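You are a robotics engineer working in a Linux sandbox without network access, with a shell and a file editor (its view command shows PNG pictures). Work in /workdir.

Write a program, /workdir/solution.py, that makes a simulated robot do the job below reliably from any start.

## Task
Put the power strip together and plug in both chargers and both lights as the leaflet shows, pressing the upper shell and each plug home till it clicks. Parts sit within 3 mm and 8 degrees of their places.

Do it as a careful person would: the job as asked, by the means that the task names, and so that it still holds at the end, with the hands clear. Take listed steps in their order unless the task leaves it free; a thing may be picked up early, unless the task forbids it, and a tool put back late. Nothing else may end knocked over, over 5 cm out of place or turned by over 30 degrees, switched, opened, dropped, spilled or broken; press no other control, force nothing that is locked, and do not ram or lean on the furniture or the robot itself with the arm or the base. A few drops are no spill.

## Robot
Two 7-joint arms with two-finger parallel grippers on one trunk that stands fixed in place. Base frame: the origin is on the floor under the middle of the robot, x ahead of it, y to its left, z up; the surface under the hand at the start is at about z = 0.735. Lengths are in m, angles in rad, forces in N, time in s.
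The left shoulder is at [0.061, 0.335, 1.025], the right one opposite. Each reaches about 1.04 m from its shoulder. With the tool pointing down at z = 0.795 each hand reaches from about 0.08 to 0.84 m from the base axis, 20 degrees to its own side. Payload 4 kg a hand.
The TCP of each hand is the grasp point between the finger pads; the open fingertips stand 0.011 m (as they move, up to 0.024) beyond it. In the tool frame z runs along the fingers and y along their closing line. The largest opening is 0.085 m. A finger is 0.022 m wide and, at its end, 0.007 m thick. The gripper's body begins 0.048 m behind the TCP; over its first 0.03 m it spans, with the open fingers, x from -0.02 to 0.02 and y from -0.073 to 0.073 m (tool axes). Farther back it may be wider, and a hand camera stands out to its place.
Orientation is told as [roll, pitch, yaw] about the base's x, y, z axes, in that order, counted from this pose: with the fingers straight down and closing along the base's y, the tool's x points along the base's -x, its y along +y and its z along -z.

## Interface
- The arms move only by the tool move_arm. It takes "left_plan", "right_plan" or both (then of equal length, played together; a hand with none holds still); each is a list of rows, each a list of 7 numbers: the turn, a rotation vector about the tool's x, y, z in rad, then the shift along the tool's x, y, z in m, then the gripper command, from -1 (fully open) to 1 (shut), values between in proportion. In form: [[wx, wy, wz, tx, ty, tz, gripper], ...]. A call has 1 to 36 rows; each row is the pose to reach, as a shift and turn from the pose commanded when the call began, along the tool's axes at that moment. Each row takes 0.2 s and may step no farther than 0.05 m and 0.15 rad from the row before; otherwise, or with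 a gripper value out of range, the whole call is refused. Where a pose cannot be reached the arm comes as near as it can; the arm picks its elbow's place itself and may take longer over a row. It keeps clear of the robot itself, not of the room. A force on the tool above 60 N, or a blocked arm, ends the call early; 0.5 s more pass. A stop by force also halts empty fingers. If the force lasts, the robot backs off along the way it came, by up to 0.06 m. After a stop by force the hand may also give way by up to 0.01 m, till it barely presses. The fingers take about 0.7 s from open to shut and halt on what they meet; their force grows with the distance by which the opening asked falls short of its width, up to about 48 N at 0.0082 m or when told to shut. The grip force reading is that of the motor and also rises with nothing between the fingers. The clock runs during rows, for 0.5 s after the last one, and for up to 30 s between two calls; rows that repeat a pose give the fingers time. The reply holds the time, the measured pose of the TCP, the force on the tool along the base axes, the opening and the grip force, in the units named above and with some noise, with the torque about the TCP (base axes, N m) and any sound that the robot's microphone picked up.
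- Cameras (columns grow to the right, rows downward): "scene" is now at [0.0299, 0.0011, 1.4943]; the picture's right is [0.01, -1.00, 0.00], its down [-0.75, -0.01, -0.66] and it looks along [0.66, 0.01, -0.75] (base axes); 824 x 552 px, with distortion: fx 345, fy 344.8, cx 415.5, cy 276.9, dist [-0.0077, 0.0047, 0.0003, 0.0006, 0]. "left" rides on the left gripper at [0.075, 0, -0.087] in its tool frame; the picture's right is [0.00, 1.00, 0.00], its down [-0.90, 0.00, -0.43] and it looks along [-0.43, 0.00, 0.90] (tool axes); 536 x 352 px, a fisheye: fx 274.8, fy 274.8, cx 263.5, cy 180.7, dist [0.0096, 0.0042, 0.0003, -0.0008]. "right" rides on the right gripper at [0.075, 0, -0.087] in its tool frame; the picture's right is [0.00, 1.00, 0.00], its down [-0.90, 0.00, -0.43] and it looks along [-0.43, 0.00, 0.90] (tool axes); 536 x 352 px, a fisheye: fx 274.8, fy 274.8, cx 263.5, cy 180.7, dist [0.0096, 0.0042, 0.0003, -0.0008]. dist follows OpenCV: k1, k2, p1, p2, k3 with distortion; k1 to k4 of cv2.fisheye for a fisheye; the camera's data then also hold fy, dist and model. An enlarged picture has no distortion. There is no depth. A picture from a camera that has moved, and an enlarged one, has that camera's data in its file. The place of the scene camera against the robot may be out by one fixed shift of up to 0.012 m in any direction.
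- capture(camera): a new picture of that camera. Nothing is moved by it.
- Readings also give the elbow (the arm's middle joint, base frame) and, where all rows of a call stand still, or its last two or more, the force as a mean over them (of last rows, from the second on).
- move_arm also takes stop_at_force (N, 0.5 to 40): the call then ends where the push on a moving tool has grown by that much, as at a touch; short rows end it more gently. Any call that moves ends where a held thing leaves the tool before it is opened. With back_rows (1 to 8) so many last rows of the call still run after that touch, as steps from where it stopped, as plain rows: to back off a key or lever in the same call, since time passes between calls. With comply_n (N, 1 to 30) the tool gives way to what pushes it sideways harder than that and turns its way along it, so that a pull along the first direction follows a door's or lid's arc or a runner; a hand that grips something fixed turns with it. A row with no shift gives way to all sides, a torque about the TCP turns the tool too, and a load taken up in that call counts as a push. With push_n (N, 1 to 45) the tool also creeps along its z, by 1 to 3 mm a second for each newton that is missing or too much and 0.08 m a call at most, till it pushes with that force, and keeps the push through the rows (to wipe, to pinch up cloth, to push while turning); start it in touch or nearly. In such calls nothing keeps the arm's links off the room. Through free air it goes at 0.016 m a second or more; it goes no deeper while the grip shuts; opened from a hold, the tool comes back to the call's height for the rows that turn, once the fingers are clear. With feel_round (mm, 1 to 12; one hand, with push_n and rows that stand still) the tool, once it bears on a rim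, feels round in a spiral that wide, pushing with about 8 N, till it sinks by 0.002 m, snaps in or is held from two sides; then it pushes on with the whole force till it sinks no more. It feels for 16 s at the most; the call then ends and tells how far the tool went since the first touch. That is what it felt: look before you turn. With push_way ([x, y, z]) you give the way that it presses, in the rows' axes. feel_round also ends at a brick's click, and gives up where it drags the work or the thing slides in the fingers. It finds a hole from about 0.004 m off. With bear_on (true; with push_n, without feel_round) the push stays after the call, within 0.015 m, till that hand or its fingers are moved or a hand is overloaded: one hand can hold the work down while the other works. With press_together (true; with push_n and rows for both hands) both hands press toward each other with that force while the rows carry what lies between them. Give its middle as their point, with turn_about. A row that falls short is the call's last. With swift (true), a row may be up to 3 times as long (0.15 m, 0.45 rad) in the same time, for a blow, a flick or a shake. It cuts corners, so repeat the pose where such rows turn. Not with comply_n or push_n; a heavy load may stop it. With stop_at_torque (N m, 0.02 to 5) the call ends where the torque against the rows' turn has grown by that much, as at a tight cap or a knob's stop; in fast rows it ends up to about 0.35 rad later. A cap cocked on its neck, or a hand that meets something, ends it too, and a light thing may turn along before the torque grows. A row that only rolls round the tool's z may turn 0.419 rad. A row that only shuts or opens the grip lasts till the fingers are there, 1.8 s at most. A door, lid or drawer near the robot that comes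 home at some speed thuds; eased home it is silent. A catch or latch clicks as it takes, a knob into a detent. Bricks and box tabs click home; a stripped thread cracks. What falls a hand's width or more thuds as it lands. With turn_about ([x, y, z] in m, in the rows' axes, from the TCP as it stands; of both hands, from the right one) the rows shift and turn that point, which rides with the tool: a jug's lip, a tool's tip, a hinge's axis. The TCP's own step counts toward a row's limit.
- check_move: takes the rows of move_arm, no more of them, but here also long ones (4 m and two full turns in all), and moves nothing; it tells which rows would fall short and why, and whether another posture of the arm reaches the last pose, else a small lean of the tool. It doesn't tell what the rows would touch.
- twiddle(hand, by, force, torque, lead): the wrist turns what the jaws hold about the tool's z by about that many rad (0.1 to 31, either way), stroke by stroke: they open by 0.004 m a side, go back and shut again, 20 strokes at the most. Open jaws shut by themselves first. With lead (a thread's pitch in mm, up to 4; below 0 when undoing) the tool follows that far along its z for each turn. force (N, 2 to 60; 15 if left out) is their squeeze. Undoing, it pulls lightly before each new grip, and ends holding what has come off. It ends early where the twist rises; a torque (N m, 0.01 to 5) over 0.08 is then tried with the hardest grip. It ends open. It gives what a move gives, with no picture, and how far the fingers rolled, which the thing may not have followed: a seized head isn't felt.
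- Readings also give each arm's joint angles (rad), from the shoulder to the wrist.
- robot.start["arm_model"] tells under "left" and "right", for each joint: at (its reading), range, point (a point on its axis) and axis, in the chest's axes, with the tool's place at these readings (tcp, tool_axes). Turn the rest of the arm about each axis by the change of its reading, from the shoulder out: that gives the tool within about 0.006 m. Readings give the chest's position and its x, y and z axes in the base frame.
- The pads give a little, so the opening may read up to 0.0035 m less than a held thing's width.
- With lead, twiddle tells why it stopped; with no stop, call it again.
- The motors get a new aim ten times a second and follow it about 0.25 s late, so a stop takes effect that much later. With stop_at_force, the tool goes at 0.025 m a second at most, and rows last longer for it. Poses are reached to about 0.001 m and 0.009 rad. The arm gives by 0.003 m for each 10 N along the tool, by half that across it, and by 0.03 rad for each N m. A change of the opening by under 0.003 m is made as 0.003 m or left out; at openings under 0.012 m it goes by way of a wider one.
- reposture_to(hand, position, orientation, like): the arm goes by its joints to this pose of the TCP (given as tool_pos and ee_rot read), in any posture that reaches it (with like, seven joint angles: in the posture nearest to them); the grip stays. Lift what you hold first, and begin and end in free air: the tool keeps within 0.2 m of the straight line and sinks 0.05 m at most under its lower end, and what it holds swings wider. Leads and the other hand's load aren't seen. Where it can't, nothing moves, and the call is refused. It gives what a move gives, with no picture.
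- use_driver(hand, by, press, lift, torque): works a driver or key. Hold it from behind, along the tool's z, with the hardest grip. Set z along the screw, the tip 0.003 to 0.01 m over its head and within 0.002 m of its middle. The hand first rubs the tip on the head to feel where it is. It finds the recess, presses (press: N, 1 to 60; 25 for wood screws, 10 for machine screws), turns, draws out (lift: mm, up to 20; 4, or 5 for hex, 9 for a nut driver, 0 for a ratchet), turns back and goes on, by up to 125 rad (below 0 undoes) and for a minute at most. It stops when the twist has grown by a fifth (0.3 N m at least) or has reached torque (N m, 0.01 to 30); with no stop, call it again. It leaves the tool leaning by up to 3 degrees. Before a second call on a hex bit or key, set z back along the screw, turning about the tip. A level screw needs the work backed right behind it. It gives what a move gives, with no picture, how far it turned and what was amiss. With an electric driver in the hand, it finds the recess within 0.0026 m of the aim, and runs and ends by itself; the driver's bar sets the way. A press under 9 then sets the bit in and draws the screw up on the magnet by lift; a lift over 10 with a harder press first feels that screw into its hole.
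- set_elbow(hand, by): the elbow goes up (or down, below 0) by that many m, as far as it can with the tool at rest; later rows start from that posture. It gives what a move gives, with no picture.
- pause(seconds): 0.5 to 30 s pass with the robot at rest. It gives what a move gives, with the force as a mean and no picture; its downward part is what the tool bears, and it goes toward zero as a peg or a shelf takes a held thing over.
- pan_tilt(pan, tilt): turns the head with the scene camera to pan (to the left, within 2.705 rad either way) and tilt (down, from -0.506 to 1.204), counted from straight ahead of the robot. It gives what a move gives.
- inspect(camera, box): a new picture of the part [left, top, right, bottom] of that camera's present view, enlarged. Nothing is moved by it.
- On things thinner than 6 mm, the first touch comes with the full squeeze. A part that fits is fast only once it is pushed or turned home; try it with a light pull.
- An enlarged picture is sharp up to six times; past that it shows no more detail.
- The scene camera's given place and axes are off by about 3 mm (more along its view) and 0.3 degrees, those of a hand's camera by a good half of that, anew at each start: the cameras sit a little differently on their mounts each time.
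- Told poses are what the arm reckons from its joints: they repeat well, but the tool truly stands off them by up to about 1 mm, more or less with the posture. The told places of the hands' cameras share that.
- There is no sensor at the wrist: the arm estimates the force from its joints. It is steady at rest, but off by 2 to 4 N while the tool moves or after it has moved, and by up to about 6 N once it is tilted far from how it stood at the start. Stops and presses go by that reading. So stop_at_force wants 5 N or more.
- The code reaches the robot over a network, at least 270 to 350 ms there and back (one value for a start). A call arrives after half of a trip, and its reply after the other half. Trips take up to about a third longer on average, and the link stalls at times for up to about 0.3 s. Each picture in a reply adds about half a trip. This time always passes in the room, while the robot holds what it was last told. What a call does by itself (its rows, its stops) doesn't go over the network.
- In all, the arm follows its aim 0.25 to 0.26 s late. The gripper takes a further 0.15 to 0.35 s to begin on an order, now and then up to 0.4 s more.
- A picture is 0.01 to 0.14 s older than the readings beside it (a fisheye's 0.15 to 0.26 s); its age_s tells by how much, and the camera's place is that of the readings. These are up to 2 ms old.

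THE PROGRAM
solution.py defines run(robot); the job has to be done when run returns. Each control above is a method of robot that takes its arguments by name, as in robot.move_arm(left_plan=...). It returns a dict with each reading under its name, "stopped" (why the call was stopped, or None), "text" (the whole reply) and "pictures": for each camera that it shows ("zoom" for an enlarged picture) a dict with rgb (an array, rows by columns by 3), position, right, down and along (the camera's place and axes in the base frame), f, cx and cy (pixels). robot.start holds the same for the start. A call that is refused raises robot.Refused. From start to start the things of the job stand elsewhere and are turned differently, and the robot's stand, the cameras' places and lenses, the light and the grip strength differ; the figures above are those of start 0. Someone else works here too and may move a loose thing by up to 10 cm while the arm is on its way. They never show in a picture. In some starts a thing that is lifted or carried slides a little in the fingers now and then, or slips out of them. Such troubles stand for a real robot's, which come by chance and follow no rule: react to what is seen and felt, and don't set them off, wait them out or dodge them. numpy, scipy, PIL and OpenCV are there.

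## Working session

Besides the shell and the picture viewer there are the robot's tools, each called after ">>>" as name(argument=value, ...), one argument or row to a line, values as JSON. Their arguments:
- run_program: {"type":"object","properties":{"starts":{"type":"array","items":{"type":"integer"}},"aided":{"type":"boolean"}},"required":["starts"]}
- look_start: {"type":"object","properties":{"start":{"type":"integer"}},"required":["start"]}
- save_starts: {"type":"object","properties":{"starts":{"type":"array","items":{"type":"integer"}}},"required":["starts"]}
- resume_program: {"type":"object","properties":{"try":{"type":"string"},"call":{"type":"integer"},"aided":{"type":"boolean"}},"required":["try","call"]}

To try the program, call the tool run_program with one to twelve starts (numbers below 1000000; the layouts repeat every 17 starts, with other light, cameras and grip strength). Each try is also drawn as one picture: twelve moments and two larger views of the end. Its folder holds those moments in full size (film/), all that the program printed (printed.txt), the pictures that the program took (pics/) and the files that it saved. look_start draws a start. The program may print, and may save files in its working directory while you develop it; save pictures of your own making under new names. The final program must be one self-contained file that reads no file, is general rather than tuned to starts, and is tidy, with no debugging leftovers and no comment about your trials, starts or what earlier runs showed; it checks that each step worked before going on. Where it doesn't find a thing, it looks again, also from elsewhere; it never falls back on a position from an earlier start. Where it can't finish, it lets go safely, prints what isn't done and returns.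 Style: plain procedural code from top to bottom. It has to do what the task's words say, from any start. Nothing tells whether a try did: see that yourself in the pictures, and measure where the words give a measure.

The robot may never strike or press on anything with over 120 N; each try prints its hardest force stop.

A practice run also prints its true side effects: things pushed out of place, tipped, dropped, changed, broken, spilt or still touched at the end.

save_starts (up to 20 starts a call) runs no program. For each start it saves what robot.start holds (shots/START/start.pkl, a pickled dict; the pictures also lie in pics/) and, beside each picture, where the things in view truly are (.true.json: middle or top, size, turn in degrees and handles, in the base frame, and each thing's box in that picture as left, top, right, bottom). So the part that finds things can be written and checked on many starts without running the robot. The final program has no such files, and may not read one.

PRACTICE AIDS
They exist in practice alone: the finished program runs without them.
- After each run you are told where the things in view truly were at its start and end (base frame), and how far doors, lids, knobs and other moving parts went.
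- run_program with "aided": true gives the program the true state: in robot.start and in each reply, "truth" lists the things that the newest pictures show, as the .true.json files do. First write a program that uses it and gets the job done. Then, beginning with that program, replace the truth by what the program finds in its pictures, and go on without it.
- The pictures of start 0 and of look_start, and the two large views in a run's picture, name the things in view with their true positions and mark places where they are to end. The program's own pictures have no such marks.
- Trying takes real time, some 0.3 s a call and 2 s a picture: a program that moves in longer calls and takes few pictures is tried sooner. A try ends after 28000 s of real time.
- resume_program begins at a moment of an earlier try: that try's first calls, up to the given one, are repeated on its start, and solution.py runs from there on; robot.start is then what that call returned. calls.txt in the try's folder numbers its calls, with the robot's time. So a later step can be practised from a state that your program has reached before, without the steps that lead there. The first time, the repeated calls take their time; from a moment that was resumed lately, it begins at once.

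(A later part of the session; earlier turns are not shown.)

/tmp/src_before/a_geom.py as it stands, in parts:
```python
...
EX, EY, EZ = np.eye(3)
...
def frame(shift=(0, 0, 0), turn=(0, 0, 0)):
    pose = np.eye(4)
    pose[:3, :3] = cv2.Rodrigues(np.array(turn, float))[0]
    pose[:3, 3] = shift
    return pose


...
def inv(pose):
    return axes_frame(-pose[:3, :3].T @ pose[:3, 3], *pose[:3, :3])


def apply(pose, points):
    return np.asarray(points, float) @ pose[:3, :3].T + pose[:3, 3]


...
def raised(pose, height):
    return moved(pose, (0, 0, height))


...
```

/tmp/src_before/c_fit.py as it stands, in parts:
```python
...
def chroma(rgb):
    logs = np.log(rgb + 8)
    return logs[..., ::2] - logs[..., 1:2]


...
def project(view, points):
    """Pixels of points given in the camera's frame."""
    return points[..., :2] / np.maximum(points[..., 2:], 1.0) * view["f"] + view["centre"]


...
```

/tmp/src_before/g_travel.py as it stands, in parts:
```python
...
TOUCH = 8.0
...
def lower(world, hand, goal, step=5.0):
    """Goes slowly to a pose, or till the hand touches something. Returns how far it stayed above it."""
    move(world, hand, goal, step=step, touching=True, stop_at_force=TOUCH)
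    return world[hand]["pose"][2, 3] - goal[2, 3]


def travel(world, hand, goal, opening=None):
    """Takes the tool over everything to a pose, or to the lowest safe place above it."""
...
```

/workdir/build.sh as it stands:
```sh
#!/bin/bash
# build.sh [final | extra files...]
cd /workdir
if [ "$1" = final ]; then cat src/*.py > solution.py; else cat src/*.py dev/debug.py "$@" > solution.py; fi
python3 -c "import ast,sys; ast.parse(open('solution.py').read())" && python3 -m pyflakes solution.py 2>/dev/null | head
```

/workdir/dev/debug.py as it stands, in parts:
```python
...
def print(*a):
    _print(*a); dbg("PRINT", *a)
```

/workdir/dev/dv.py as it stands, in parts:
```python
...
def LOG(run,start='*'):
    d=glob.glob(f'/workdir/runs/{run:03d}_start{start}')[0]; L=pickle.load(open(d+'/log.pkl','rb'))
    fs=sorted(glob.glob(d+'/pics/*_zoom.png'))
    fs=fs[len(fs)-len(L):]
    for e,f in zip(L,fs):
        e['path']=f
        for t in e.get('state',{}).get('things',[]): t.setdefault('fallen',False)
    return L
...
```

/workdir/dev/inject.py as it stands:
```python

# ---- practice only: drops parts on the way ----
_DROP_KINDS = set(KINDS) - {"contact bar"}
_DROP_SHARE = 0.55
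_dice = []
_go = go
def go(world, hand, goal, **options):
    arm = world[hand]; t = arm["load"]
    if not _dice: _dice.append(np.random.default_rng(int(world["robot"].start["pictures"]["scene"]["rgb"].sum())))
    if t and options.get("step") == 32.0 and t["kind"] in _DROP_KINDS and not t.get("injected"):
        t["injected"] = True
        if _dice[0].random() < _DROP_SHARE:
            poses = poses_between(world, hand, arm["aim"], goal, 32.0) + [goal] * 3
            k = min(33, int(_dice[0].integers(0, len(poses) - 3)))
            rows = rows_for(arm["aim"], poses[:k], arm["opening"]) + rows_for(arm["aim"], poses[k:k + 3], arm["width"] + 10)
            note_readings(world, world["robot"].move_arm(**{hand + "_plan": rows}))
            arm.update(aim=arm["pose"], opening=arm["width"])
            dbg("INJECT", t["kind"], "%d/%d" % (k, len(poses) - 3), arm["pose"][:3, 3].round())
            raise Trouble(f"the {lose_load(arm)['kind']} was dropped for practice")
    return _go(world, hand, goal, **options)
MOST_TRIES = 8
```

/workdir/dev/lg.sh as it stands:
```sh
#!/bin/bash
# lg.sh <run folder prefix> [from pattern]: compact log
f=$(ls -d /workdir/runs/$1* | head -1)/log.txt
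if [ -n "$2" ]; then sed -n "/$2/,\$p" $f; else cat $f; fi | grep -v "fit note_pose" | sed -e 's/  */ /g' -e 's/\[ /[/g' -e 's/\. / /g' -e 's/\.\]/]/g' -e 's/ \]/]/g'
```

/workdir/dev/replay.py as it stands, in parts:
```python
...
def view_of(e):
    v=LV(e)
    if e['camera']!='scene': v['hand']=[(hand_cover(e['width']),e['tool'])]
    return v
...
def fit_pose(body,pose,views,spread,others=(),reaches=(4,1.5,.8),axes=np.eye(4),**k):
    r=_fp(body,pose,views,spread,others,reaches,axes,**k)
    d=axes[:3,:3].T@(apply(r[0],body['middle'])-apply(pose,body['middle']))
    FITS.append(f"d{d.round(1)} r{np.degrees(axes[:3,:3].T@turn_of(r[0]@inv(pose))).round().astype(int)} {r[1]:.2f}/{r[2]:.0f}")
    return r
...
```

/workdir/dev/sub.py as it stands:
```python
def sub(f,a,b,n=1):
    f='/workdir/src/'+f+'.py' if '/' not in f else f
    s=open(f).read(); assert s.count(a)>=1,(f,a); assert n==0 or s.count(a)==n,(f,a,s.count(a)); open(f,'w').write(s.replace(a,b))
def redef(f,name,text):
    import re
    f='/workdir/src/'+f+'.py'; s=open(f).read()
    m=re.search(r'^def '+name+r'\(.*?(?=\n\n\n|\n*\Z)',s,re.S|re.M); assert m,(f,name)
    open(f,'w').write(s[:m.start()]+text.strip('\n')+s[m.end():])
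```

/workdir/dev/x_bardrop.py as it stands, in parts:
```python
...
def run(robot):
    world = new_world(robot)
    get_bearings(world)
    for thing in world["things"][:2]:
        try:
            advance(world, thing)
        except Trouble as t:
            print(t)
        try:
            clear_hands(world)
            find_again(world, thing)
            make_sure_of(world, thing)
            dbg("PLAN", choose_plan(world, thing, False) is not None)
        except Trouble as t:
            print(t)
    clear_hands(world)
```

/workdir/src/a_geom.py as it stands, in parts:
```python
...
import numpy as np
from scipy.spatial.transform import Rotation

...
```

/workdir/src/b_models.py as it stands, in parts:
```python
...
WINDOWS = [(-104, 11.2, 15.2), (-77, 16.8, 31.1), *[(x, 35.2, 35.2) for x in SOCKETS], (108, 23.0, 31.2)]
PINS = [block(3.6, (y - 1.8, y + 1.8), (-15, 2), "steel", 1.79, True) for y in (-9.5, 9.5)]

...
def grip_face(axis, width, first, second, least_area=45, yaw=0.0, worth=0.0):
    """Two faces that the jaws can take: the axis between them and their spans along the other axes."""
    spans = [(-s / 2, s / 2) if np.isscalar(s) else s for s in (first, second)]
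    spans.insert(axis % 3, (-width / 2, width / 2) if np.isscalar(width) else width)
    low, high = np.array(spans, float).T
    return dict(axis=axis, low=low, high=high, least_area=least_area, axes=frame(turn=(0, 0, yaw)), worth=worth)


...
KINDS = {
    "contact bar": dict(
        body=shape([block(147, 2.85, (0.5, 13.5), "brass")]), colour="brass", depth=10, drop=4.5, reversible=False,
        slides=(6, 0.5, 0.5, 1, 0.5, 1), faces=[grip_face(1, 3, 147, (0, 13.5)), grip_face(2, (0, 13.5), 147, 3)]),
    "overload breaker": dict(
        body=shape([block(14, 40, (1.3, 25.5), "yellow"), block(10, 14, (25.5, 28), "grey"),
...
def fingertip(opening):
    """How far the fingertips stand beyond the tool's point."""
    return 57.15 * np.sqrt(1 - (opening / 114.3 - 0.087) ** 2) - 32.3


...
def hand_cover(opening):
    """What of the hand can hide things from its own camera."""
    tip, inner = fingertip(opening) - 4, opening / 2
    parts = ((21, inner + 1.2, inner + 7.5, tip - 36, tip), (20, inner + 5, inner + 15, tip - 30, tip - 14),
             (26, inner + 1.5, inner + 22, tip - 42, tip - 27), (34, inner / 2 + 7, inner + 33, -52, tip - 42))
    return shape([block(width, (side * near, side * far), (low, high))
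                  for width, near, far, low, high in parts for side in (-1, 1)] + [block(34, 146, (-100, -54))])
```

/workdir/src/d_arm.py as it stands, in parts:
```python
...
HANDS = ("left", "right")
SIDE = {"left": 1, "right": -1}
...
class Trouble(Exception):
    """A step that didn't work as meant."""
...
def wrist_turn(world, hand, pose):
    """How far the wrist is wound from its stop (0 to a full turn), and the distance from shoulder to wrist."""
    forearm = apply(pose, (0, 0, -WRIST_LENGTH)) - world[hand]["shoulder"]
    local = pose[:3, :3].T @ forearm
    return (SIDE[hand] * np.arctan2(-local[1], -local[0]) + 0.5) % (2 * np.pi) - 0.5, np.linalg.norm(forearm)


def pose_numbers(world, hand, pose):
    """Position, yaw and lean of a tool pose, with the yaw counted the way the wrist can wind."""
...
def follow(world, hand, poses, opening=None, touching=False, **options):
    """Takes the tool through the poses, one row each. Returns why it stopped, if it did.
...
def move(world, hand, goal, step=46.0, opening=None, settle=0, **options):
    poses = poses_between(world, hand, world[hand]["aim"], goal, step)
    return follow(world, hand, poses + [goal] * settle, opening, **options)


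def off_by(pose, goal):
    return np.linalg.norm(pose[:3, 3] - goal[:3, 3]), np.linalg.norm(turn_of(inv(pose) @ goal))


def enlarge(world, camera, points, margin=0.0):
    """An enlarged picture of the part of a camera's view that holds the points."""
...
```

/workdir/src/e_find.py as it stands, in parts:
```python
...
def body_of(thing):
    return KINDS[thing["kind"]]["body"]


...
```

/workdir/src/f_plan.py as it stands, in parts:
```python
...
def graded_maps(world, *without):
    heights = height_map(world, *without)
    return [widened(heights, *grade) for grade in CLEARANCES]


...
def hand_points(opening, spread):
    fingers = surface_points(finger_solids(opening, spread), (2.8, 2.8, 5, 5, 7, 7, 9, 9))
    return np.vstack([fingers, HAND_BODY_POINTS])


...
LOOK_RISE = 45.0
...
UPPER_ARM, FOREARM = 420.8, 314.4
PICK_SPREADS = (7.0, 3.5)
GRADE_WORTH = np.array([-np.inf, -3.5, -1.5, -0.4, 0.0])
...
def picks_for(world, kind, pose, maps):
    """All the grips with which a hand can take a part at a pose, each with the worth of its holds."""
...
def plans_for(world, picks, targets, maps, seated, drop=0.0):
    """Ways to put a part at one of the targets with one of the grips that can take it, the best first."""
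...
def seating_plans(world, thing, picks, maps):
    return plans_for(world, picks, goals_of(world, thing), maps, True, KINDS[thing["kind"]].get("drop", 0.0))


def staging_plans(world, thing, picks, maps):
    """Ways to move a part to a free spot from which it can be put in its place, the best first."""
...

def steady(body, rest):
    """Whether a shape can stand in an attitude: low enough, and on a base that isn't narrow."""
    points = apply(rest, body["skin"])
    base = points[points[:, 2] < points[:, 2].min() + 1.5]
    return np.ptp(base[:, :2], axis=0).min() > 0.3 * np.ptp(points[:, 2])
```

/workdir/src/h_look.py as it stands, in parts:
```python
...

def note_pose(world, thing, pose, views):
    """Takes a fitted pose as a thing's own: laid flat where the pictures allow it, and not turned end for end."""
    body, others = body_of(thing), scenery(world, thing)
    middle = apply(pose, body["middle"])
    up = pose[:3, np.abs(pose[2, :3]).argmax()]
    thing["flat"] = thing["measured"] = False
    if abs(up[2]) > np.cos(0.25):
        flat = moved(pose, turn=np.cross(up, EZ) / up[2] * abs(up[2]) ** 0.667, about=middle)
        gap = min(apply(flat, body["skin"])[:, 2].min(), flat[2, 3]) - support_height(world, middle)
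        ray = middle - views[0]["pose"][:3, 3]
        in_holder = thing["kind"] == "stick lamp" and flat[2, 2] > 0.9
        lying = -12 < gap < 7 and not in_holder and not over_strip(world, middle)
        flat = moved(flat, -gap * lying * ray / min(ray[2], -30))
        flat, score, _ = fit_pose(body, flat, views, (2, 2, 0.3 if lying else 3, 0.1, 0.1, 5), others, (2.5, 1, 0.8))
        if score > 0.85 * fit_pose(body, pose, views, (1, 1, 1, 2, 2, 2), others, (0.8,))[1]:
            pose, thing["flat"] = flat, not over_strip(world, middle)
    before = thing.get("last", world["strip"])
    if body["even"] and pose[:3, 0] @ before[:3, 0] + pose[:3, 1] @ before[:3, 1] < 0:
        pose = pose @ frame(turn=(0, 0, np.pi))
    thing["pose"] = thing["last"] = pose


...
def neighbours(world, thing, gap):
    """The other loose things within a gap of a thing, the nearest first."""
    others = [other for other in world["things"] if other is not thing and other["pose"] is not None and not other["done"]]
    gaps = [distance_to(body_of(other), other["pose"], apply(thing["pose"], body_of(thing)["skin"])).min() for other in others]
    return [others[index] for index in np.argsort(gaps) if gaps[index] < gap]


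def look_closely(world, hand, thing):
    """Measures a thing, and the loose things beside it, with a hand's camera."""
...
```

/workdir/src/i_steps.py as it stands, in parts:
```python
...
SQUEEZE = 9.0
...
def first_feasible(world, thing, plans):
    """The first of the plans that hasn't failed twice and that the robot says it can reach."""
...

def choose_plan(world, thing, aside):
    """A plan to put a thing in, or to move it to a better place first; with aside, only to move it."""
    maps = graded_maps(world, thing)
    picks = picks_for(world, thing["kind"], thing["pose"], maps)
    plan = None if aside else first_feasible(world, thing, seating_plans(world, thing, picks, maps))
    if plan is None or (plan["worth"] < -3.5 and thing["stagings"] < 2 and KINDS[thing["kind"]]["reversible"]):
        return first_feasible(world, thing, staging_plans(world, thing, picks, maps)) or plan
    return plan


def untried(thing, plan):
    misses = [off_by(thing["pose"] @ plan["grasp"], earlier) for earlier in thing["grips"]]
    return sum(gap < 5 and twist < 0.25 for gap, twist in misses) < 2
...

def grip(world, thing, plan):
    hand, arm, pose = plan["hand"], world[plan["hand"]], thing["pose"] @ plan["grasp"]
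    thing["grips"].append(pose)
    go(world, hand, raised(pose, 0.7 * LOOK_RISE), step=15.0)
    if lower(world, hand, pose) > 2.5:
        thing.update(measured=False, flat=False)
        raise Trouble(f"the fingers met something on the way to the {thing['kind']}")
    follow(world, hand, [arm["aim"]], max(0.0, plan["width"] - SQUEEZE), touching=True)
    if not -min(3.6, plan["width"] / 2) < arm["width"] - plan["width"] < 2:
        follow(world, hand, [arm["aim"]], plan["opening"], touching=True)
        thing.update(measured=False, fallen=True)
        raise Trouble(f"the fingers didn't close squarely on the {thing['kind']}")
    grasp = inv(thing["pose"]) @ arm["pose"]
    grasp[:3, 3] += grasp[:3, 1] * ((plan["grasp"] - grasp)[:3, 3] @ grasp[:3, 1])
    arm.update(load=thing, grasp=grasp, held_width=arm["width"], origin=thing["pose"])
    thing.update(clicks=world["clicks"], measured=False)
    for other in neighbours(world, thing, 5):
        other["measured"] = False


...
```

```bash
cd /workdir && cat > /tmp/e.py <<'EOF'
exec(open('/workdir/dev/sub.py').read())
sub('b_models','''faces=[grip_face(1, 3, 147, (0, 13.5)), grip_face(2, (0, 13.5), 147, 3)]),''','''faces=[grip_face(1, 3, 147, (0, 13.5))]
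        + [grip_face(2, (0, 13.5), span, 3, least_area=25) for span in ((-73, -48), (48, 73))]),''')
sub('b_models','''PINS = [''','''CLIPS = [(x + step, 0, 11) for x in (-48, 0, 48) for step in (-2, 0, 2)]
PINS = [''')
sub('h_look','''def note_pose(''','''def clips_up(pose, view):
    """A contact bar's pose, turned over if it stands on its head or shows its copper clips along the other edge."""
    def worth(pose):
        pixels = project(view, apply(inv(view["pose"]) @ pose, CLIPS))
        return chroma(cv2.remap(view["image"], np.float32([pixels]), None, cv2.INTER_LINEAR))[..., 0].mean() + pose[2, 2] ** 5

    return max(pose, pose @ frame((0, 0, 14), np.pi * EX), key=worth)


def note_pose(''')
sub('h_look','''    before = thing.get("last", world["strip"])
''','''    if thing["kind"] == "contact bar":
        pose = clips_up(pose, views[0])
    before = thing.get("last", world["strip"])
''')
sub('f_plan','''def steady(''','''def passing_plans(world, thing, picks, maps):
    """Ways to lift a long part off its side and pass it to the other hand, which can put it in; the best first."""
    plans = []
    for hand, yaw, swap in itertools.product(HANDS, (-0.5, 0, 0.5), (0, np.pi)):
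        place = frame(MEETING_POINT, yaw * EZ) @ frame(turn=SIDE[hand] * np.pi / 4 * EX) @ frame(turn=swap * EZ)
        gives = plans_for(world, [pick for pick in picks if pick["hand"] == hand], [place], maps, False)[:6]
        takes = gives and seating_plans(
            world, thing, [pick for pick in picks_for(world, thing["kind"], place, maps) if pick["hand"] != hand], maps)
        for give, take in itertools.product(gives, takes[:10]):
            giver, taker = (apply(plan["grasp"], hand_points(round(plan["opening"]), 0.0)) for plan in (give, take))
            gap = KDTree(giver).query(taker)[0].min()
            if gap > 12:
                plans.append(dict(give, onward=take, worth=give["worth"] + take["worth"] + min(gap, 35) / 8))
    return sorted(plans, key=lambda plan: -plan["worth"])


def steady(''')
sub('f_plan','''PICK_SPREADS =''','''MEETING_POINT = (500, 0, 880)
PICK_SPREADS =''')
sub('a_geom','from scipy.spatial.transform','from scipy.spatial import KDTree\nfrom scipy.spatial.transform')
redef('i_steps','choose_plan','''
def choose_plan(world, thing, aside):
    """A plan to put a thing in, to pass it on or to move it to a better place first; with aside, only to move it."""
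    kind, maps = KINDS[thing["kind"]], graded_maps(world, thing)
    picks = picks_for(world, thing["kind"], thing["pose"], maps)
    plan = None if aside else first_feasible(world, thing, seating_plans(world, thing, picks, maps))
    if plan is None and not aside and np.ptp(kind["body"]["skin"][:, 0]) > 100:
        plan = first_feasible(world, thing, passing_plans(world, thing, picks, maps))
    if plan is None or (plan["worth"] < -3.5 and thing["stagings"] < 2 and kind["reversible"]):
        return first_feasible(world, thing, staging_plans(world, thing, picks, maps)) or plan
    return plan
''')
redef('i_steps','grip','''
def close_on(world, thing, plan):
    """Shuts the fingers on a thing that lies between them, and notes how they hold it."""
    hand, arm = plan["hand"], world[plan["hand"]]
    follow(world, hand, [arm["aim"]], max(0.0, plan["width"] - SQUEEZE), touching=True)
    if not -min(3.6, plan["width"] / 2) < arm["width"] - plan["width"] < 2:
        follow(world, hand, [arm["aim"]], plan["opening"], touching=True)
        thing.update(measured=False, fallen=True)
        raise Trouble(f"the fingers didn't close squarely on the {thing['kind']}")
    grasp = inv(thing["pose"]) @ arm["pose"]
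    grasp[:3, 3] += grasp[:3, 1] * ((plan["grasp"] - grasp)[:3, 3] @ grasp[:3, 1])
    arm.update(load=thing, grasp=grasp, held_width=arm["width"], origin=thing["pose"])
    thing.update(clicks=world["clicks"], measured=False)


def grip(world, thing, plan):
    """Takes hold of a thing from above. For one that lies low, the fingertips first feel for what it lies on."""
    hand, pose = plan["hand"], thing["pose"] @ plan["grasp"]
    thing["grips"].append(pose)
    go(world, hand, raised(pose, 0.7 * LOOK_RISE), step=15.0)
    short = lower(world, hand, pose)
    if short > 2.5:
        thing.update(measured=False, flat=False)
        raise Trouble(f"the fingers met something on the way to the {thing['kind']}")
    if "onward" in plan:
        lower(world, hand, raised(pose, -4), step=1.0)
        move(world, hand, raised(pose, (world[hand]["pose"] - pose)[2, 3]), touching=True)
    close_on(world, thing, plan)
    for other in neighbours(world, thing, 5):
        other["measured"] = False


def pass_on(world, plan):
    """Gives the held thing to the other hand."""
    hand, onward = plan["hand"], plan["onward"]
    arm, thing, taker = world[hand], world[hand]["load"], onward["hand"]
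    travel(world, hand, plan["target"] @ arm["grasp"])
    held, back = arm["pose"] @ inv(arm["grasp"]), frame((0, 0, -LOOK_RISE))
    go(world, taker, held @ onward["grasp"] @ back, opening=onward["opening"], settle=2)
    view = enlarge(world, taker, apply(held, body_of(thing)["skin"]), 18)
    thing["pose"], score, _ = fit_pose(body_of(thing), held, [view], (3, 3, 0.5, 2, 0.5, 10),
                                       [(hand_cover(arm["width"]), arm["pose"])], (12, 5, 2, 1, 0.6), held)
    if score < 0.2:
        raise Trouble(f"the {thing['kind']} isn't seen in the fingers")
    go(world, taker, thing["pose"] @ onward["grasp"] @ back, step=15.0)
    go(world, taker, thing["pose"] @ onward["grasp"], step=5.0, stop_at_force=TOUCH)
    close_on(world, thing, onward)
    world[taker]["origin"], arm["load"] = raised(onward["target"], 10), None
    follow(world, hand, [arm["aim"]], plan["opening"], touching=True)
    go(world, hand, arm["aim"] @ back, step=12.0)
''')
sub('i_steps','''    grip(world, thing, plan)
    if not plan["seated"]:''','''    grip(world, thing, plan)
    if "onward" in plan:
        pass_on(world, plan)
        plan = plan["onward"]
    if not plan["seated"]:''')
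EOF
python3 /tmp/e.py; python3 dev/t_bar.py look_closely | cut -c1-110; cat > dev/t_pass.py <<'EOF'
exec(open('/workdir/dev/replay.py').read().split("if __name__")[0])
def show(w,p,pose):
    def one(T):
        n=pose_numbers(w,p['hand'],T); return f"yaw {np.degrees(n[3]):.0f} lean {np.degrees(np.linalg.norm(n[4:])):.0f} r{wrist_turn(w,p['hand'],T)[1]:.0f} wound {wrist_turn(w,p['hand'],T)[0]:.1f}"
    return f"{p['hand'][0]} worth {p['worth']:.1f} w{p['width']:.0f}/{p['opening']:.0f} tip {apply(p['grasp'],(0,0,fingertip(p['width']))).round(1)} pick {one(pose@p['grasp'])} place {one(p['target']@p['grasp'])}"
for s,i in ((40,16),(41,16),(44,16),(45,16)):
    e=LOG(19,s)[i]; w=e['state']; v=view_of(e); enlarge=lambda *a,**k: v
    p0=e['fits'][0][2]; t=min([t for t in w['things'][:2] if t['pose'] is not None],key=lambda t:off_by(t['pose'],p0)[0])
    look_closely(w,e['camera'],t)
    for o in w['things'][:2]:
        if o is not t: o['pose']=None
    t0=time.time(); maps=graded_maps(w,t); picks=picks_for(w,t['kind'],t['pose'],maps); P=passing_plans(w,t,picks,maps)
    print(s,len(picks),len(P),'%.1fs'%(time.time()-t0))
    for p in P[:1]: print('  ',show(w,p,t['pose']),'\n     ',show(w,p['onward'],p['target']))
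EOF
python3 dev/t_pass.py
```

```text
40:12 look_closely ['err [0.7 -0.4 -0.3] tilt 0/0', True, array([-0., -0., 1.])] 0.2s
40:16 look_closely ['err [0.6 0.2 -0. ] tilt 90/90', False, array([-1. , -0.1, -0. ])] 5.1s
41:12 look_closely ['err [0.3 0.4 -0.3] tilt 0/0', True, array([-0., 0., 1.])] 6.0s
41:16 look_closely ['err [0.6 -0.5 0.1] tilt 90/90', True, array([1., 0., -0.])] 10.6s
43:12 look_closely ['err [-0.6 1. -0.6] tilt 0/0', True, array([-0., 0., 1.])] 8.0s
44:12 look_closely ['err [1.6 2. -1.2] tilt 7/0', False, array([-0.1, -0. , 1. ])] 4.6s
44:16 look_closely ['err [1.1 1.5 0. ] tilt 90/90', True, array([-1., -0., -0.])] 11.6s
45:12 look_closely ['err [0.3 0.4 -0.2] tilt 0/0', True, array([0., 0., 1.])] 0.2s
45:16 look_closely ['err [0.7 0.3 -0.9] tilt 70/74', False, array([-0.9, -0.3, 0.3])] 5.2s
40 8 146 13.0s
   l worth -8.9 w14/28 tip [-58.    0.    6.8] pick yaw 95 lean 0 r638 wound 2.1 place yaw 151 lean 45 r520 wound 3.1 
      r worth -1.5 w3/17 tip [0.  0.  8.1] pick yaw -24 lean 46 r402 wound 0.7 place yaw -90 lean 10 r602 wound 2.0
41 6 100 12.2s
   r worth -10.1 w14/20 tip [58.   0.   6.8] pick yaw -90 lean 0 r680 wound 2.1 place yaw -29 lean 45 r406 wound 0.7 
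      l worth -1.6 w3/17 tip [0.  0.  8.1] pick yaw 156 lean 46 r523 wound 3.1 place yaw 90 lean 10 r600 wound 2.0
44 2 50 6.2s
   l worth -10.1 w14/20 tip [-58.    0.    6.8] pick yaw 90 lean 0 r629 wound 1.9 place yaw 151 lean 45 r520 wound 3.1 
      r worth -1.6 w3/17 tip [0.  0.  8.1] pick yaw -24 lean 46 r401 wound 0.7 place yaw -90 lean 10 r651 wound 2.2
45 2 48 5.8s
   l worth -9.5 w14/28 tip [-45.5   2.8   6.8] pick yaw 117 lean 38 r600 wound 2.1 place yaw 168 lean 57 r306 wound 3.0 
      r worth -1.2 w3/17 tip [0.  0.  8.1] pick yaw -27 lean 45 r380 wound 0.8 place yaw -90 lean 5 r639 wound 2.1
```

```bash
cd /workdir && cat > dev/x_bardrop.py <<'EOF'
_DROP_KINDS = {"contact bar"}
_DROP_SHARE = 1.0
MOST_TRIES = 6
def left_to_do(world):
    return [thing for thing in world["things"][:2] if not thing["done"]]
EOF
./build.sh dev/inject.py dev/x_bardrop.py
```

```text
(no output)
```

>>> run_program(
  starts=[40,42,44,45],
  aided=true,
)

```text
start 40: the program ran to its end; ended at 199 s after 62 calls; force stops 0; side effects: none; picture: runs/020_start40/film.png
truly, at the start (base frame, m): brass contact bar middle [0.715, 0.005, 0.751], turned -90.0 degrees; brass contact bar middle [0.775, 0.005, 0.751], turned -90.0 degrees; overload breaker middle [0.58, 0.245, 0.76], turned -84.0 degrees; rocker module middle [0.59, 0.18, 0.761], turned -95.0 degrees; charging module middle [0.67, 0.235, 0.759], turned -86.0 degrees; socket insert middle [0.76, 0.23, 0.759], turned -87.0 degrees; socket insert middle [0.75, 0.15, 0.759], turned -96.0 degrees; socket insert middle [0.863, -0.413, 0.75], turned 130.0 degrees; upper shell middle [0.67, 0.315, 0.759], turned 0.0 degrees; green travel charger middle [0.688, -0.299, 0.756], turned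 -49.0 degrees; pink travel charger middle [0.845, -0.277, 0.75], turned 1.0 degrees; orange night light middle [0.654, -0.359, 0.759], turned 103.0 degrees; purple stick lamp middle [0.75, -0.145, 0.777], turned -90.0 degrees; lower shell middle [0.61, -0.01, 0.75], turned -90.0 degrees; blue work board middle [0.67, -0.01, 0.748], turned -90.0 degrees
truly, at the end (base frame, m): brass contact bar middle [0.715, 0.005, 0.751], turned -90.0 degrees; brass contact bar middle [0.655, -0.014, 0.745], turned -88.0 degrees; overload breaker middle [0.58, 0.245, 0.76], turned -84.0 degrees; rocker module middle [0.59, 0.18, 0.761], turned -95.0 degrees; charging module middle [0.67, 0.235, 0.759], turned -86.0 degrees; socket insert middle [0.76, 0.23, 0.759], turned -87.0 degrees; socket insert middle [0.75, 0.15, 0.759], turned -96.0 degrees; socket insert middle [0.863, -0.413, 0.75], turned 130.0 degrees; upper shell middle [0.67, 0.315, 0.759], turned 0.0 degrees; green travel charger middle [0.688, -0.299, 0.756], turned 28.0 degrees; pink travel charger middle [0.845, -0.277, 0.75], turned 1.0 degrees; orange night light middle [0.654, -0.359, 0.759], turned 103.0 degrees; purple stick lamp middle [0.75, -0.145, 0.777], turned -90.0 degrees
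Trouble: the contact bar was dropped for practice
Trouble: there is no way to grip the contact bar
Trouble: the fingers didn't close squarely on the contact bar
Trouble: there is no way to grip the contact bar
Trouble: there is no way to grip the contact bar
Trouble: there is no way to grip the contact bar
Not done: contact bar, contact bar.

start 42: the program ran to its end; ended at 250 s after 82 calls; force stops 0; side effects: none; picture: runs/020_start42/film.png
truly, at the start (base frame, m): brass contact bar middle [0.715, 0.055, 0.751], turned -90.0 degrees; brass contact bar middle [0.775, 0.055, 0.751], turned -90.0 degrees; overload breaker middle [0.58, 0.295, 0.76], turned -84.0 degrees; rocker module middle [0.59, 0.23, 0.761], turned -95.0 degrees; charging module middle [0.67, 0.285, 0.759], turned -86.0 degrees; socket insert middle [0.76, 0.28, 0.759], turned -87.0 degrees; socket insert middle [0.75, 0.2, 0.759], turned -96.0 degrees; socket insert middle [0.61, -0.175, 0.759], turned -82.0 degrees; upper shell middle [0.67, 0.365, 0.759], turned 0.0 degrees; green travel charger middle [0.596, -0.257, 0.756], turned 6.0 degrees; pink travel charger middle [0.742, -0.318, 0.756], turned -94.0 degrees; orange night light middle [0.646, -0.236, 0.759], turned -120.0 degrees; purple stick lamp middle [0.75, -0.095, 0.777], turned -90.0 degrees; lower shell middle [0.61, 0.04, 0.75], turned -90.0 degrees; blue work board middle [0.67, 0.04, 0.748], turned -90.0 degrees
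truly, at the end (base frame, m): brass contact bar middle [0.645, 0.039, 0.754], turned -90.0 degrees; brass contact bar middle [0.62, 0.027, 0.755], turned -90.0 degrees; overload breaker middle [0.58, 0.295, 0.76], turned -84.0 degrees; rocker module middle [0.59, 0.23, 0.761], turned -95.0 degrees; charging module middle [0.67, 0.285, 0.759], turned -86.0 degrees; socket insert middle [0.76, 0.28, 0.759], turned -87.0 degrees; socket insert middle [0.75, 0.2, 0.759], turned -96.0 degrees; socket insert middle [0.61, -0.175, 0.759], turned -82.0 degrees; upper shell middle [0.67, 0.365, 0.759], turned 0.0 degrees; green travel charger middle [0.596, -0.257, 0.756], turned 12.0 degrees; pink travel charger middle [0.742, -0.318, 0.756], turned -95.0 degrees; orange night light middle [0.646, -0.236, 0.759], turned -120.0 degrees; purple stick lamp middle [0.75, -0.095, 0.777], turned -90.0 degrees
Trouble: the contact bar was dropped for practice
Trouble: the contact bar was dropped for practice
Trouble: there is no way to grip the contact bar
Trouble: there is no way to grip the contact bar
Trouble: there is no way to grip the contact bar
Trouble: there is no way to grip the contact bar
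Trouble: there is no way to grip the contact bar
Not done: contact bar.

start 44: the program ran to its end; ended at 181 s after 78 calls; force stops 0; side effects: none; picture: runs/020_start44/film.png
truly, at the start (base frame, m): brass contact bar middle [0.715, 0.105, 0.751], turned -90.0 degrees; brass contact bar middle [0.775, 0.105, 0.751], turned -90.0 degrees; overload breaker middle [0.58, 0.345, 0.76], turned -84.0 degrees; rocker module middle [0.59, 0.28, 0.761], turned -95.0 degrees; charging module middle [0.67, 0.335, 0.759], turned -86.0 degrees; socket insert middle [0.76, 0.33, 0.759], turned -87.0 degrees; socket insert middle [0.75, 0.25, 0.759], turned -96.0 degrees; socket insert middle [0.646, -0.279, 0.759], turned -123.0 degrees; upper shell middle [0.67, 0.415, 0.759], turned 0.0 degrees; green travel charger middle [0.792, -0.252, 0.756], turned -100.0 degrees; pink travel charger middle [0.616, -0.209, 0.756], turned -99.0 degrees; orange night light middle [0.736, -0.27, 0.759], turned -69.0 degrees; purple stick lamp middle [0.75, -0.045, 0.777], turned -90.0 degrees; lower shell middle [0.61, 0.09, 0.75], turned -90.0 degrees; blue work board middle [0.67, 0.09, 0.748], turned -90.0 degrees
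truly, at the end (base frame, m): brass contact bar middle [0.6, 0.077, 0.755], turned -90.0 degrees; brass contact bar middle [0.619, 0.076, 0.755], turned -90.0 degrees; overload breaker middle [0.58, 0.345, 0.76], turned -84.0 degrees; rocker module middle [0.59, 0.28, 0.761], turned -95.0 degrees; charging module middle [0.67, 0.335, 0.759], turned -86.0 degrees; socket insert middle [0.76, 0.33, 0.759], turned -87.0 degrees; socket insert middle [0.75, 0.25, 0.759], turned -96.0 degrees; socket insert middle [0.646, -0.279, 0.759], turned -123.0 degrees; upper shell middle [0.67, 0.415, 0.759], turned 0.0 degrees; green travel charger middle [0.792, -0.252, 0.756], turned -107.0 degrees; pink travel charger middle [0.616, -0.209, 0.756], turned -118.0 degrees; orange night light middle [0.736, -0.27, 0.759], turned -69.0 degrees; purple stick lamp middle [0.75, -0.045, 0.777], turned -90.0 degrees
Trouble: the contact bar was dropped for practice
Trouble: the contact bar was dropped for practice
The power strip is together and all four plugs have clicked home.

start 45: the program ran to its end; ended at 248 s after 60 calls; force stops 0; side effects: none; picture: runs/020_start45/film.png
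truly, at the start (base frame, m): brass contact bar middle [0.715, 0.055, 0.751], turned -90.0 degrees; brass contact bar middle [0.775, 0.055, 0.751], turned -90.0 degrees; overload breaker middle [0.58, 0.295, 0.76], turned -84.0 degrees; rocker module middle [0.59, 0.23, 0.761], turned -95.0 degrees; charging module middle [0.67, 0.285, 0.759], turned -86.0 degrees; socket insert middle [0.76, 0.28, 0.759], turned -87.0 degrees; socket insert middle [0.75, 0.2, 0.759], turned -96.0 degrees; socket insert middle [0.576, -0.252, 0.759], turned 119.0 degrees; upper shell middle [0.67, 0.365, 0.759], turned 0.0 degrees; green travel charger middle [0.765, -0.359, 0.747], turned -137.0 degrees; pink travel charger middle [0.847, -0.243, 0.747], turned -78.0 degrees; orange night light middle [0.646, -0.308, 0.759], turned -112.0 degrees; purple stick lamp middle [0.75, -0.095, 0.777], turned -90.0 degrees; lower shell middle [0.61, 0.04, 0.75], turned -90.0 degrees; blue work board middle [0.67, 0.04, 0.748], turned -90.0 degrees
truly, at the end (base frame, m): brass contact bar middle [0.715, 0.055, 0.751], turned -90.0 degrees; brass contact bar middle [0.65, 0.033, 0.747], turned -87.0 degrees; overload breaker middle [0.58, 0.295, 0.76], turned -84.0 degrees; rocker module middle [0.59, 0.23, 0.761], turned -95.0 degrees; charging module middle [0.67, 0.285, 0.759], turned -86.0 degrees; socket insert middle [0.76, 0.28, 0.759], turned -87.0 degrees; socket insert middle [0.75, 0.2, 0.759], turned -96.0 degrees; socket insert middle [0.576, -0.252, 0.759], turned 119.0 degrees; upper shell middle [0.67, 0.365, 0.759], turned 0.0 degrees; green travel charger middle [0.765, -0.359, 0.747], turned -137.0 degrees; pink travel charger middle [0.847, -0.243, 0.747], turned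 -78.0 degrees; orange night light middle [0.646, -0.308, 0.759], turned -112.0 degrees; purple stick lamp middle [0.75, -0.095, 0.777], turned -90.0 degrees
Trouble: the contact bar was dropped for practice
Trouble: there is no way to grip the contact bar
Trouble: there is no way to grip the contact bar
Trouble: there is no way to grip the contact bar
Trouble: there is no way to grip the contact bar
Trouble: the contact bar isn't where it was
Not done: contact bar, contact bar.
```

```bash
cd /workdir && for s in 40 42 44 45; do echo == $s; dev/lg.sh 020_start$s "INJECT" | grep "INJECT\|LOOK\|PRINT\|PLAN\|check" | cut -c1-170 | head -14; done; dev/lg.sh 020_start40 "INJECT" | grep -B8 "squarely" | cut -c1-150
```

```text
== 40
INJECT contact bar 2/5 [620 -7 821]
PRINT Trouble: the contact bar was dropped for practice
 LOOK contact bar True [655 -14.4 745.1] tilt 90 /90 err [0 -0.4 0.1] flat 5.3s
 PLAN contact bar None 0.6s
PRINT Trouble: there is no way to grip the contact bar
 LOOK contact bar True [649.9 -14.8 751] tilt 0 /90 err [-5.1 -0.8 6] flat 0.2s
 PLAN contact bar r worth -4.1 w3/13 tip [24 0 8] pick yaw -88 lean 5L r678 place yaw -90 lean 5L r648 0.5s
 LOOK contact bar True [649.4 -15.6 751] tilt 0 /90 err [-5.6 -1.6 6] flat 0.2s
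PRINT Trouble: the fingers didn't close squarely on the contact bar
 LOOK contact bar True [649.9 -15.4 751] tilt 0 /90 err [-5.1 -1.4 6] flat 0.2s
 PLAN contact bar r worth -4.1 w3/13 tip [24 0 8] pick yaw -88 lean 5L r677 place yaw -90 lean 5L r648 0.5s
 LOOK contact bar True [654.6 -13.7 745.5] tilt 90 /90 err [-0.4 0.3 0.5] flat 4.8s
 PLAN contact bar None 0.6s
PRINT Trouble: there is no way to grip the contact bar
== 42
INJECT contact bar 0/5 [681 53 822]
PRINT Trouble: the contact bar was dropped for practice
 LOOK contact bar True [760.5 53.2 750.9] tilt 0 /0 err [-0.5 0.2 -0.1] flat 0.2s
 PLAN contact bar l worth -2.9 w3/17 tip [12 0 12] pick yaw 90 lean 35H r709 place yaw 90 lean 35H r572 0.5s
 LOOK contact bar True [760.9 53.2 751] tilt 0 /0 err [-0.1 0.2 -0] flat 0.2s
 PLAN contact bar l worth -0.3 w3/17 tip [0 0 8] pick yaw 90 lean 10H r693 place yaw 90 lean 10H r597 0.6s
 LOOK contact bar True [714.7 55.3 750.9] tilt 0 /0 err [-0.3 0.3 -0.1] flat 0.2s
INJECT contact bar 1/4 [599 34 821]
PRINT Trouble: the contact bar was dropped for practice
 LOOK contact bar True [646.2 41.7 751] tilt 0 /0 err [1.2 2.7 -3] flat 7.8s
 PLAN contact bar None 0.5s
PRINT Trouble: there is no way to grip the contact bar
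 LOOK contact bar True [646.1 42.6 750.9] tilt 0 /0 err [1.1 3.6 -3.1] flat 7.5s
 PLAN contact bar None 0.4s
== 44
INJECT contact bar 0/5 [682 92 823]
PRINT Trouble: the contact bar was dropped for practice
 LOOK contact bar True [763 105.1 754.3] tilt 5 /0 err [1 2.1 3.3] 4.1s
 PLAN contact bar l worth -0.6 w3/17 tip [0 0 8] pick yaw 89 lean 15H r704 place yaw 90 lean 10H r597 0.7s
 LOOK contact bar True [763.3 105.4 753.9] tilt 5 /0 err [1.3 2.4 2.9] 4.3s
 PLAN contact bar l worth 0.1 w3/17 tip [0 0 7] pick yaw 90 lean 0 r697 place yaw 90 lean 0 r602 0.6s
 LOOK contact bar True [715.7 106.1 750.9] tilt 0 /0 err [0.7 1.1 -0.1] flat 0.2s
INJECT contact bar 0/4 [629 86 819]
PRINT Trouble: the contact bar was dropped for practice
 LOOK contact bar True [692.4 101.2 750.6] tilt 6 /0 err [1.4 1.2 -0.4] 3.7s
 PLAN contact bar l worth 0.1 w3/17 tip [0 0 7] pick yaw 90 lean 6 r640 place yaw 90 lean 0 r602 0.8s
 LOOK contact bar True [692.4 101.1 750.7] tilt 6 /0 err [1.4 1.1 -0.3] 3.8s
PRINT The power strip is together and all four plugs have clicked home.
== 45
INJECT contact bar 3/5 [619 43 821]
PRINT Trouble: the contact bar was dropped for practice
 LOOK contact bar True [650.2 34 748.1] tilt 65 /70 err [0.2 1 1.1] 6.0s
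 PLAN contact bar None 0.5s
PRINT Trouble: there is no way to grip the contact bar
 LOOK contact bar True [649.9 34.3 747.9] tilt 65 /70 err [-0.1 1.3 0.9] 5.9s
 PLAN contact bar None 0.4s
PRINT Trouble: there is no way to grip the contact bar
 LOOK contact bar True [650.9 34.5 746.6] tilt 56 /70 err [0.9 1.5 -0.4] 6.1s
 PLAN contact bar None 0.3s
PRINT Trouble: there is no way to grip the contact bar
 LOOK contact bar True [650.3 33.9 747.2] tilt 65 /70 err [0.3 0.9 0.2] 5.7s
 PLAN contact bar None 0.4s
PRINT Trouble: there is no way to grip the contact bar
 #40 pic 16 right f 483 look_closely
 fit judge contact bar d [-0.5 -0.8 -0.1] deg [0 -0.2 -0] sc 0.35 sup 44
 fit judge contact bar d [0 -0 0] deg [0 -0 -0] sc 0.35 sup 44
 LOOK contact bar True [649.4 -15.6 751] tilt 0 /90 err [-5.6 -1.6 6] flat 0.2s
 #41 t122 r [650.1 -37.2 808.7] e [0.1 0.2 0.4] [-2 0 2] F [1 0 1] w13.2 0N 
 #42 t124 r [650.1 -37.5 776.7] e [0.1 -0.1 -0.1] [-2 0 2] F [0 -2 1] w13.2 0N 8.0 
 #43 t126 r [650.1 -37.5 776.6] e [0.1 -0.1 -0.2] [-2 0 2] F [0 -2 1] w0.0 31N 
 #44 t127 r [650.1 -37.6 776.7] e [0.1 -0.2 -0.1] [-2 0 2] F [0 -2 1] w12.7 0N 
PRINT Trouble: the fingers didn't close squarely on the contact bar
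```

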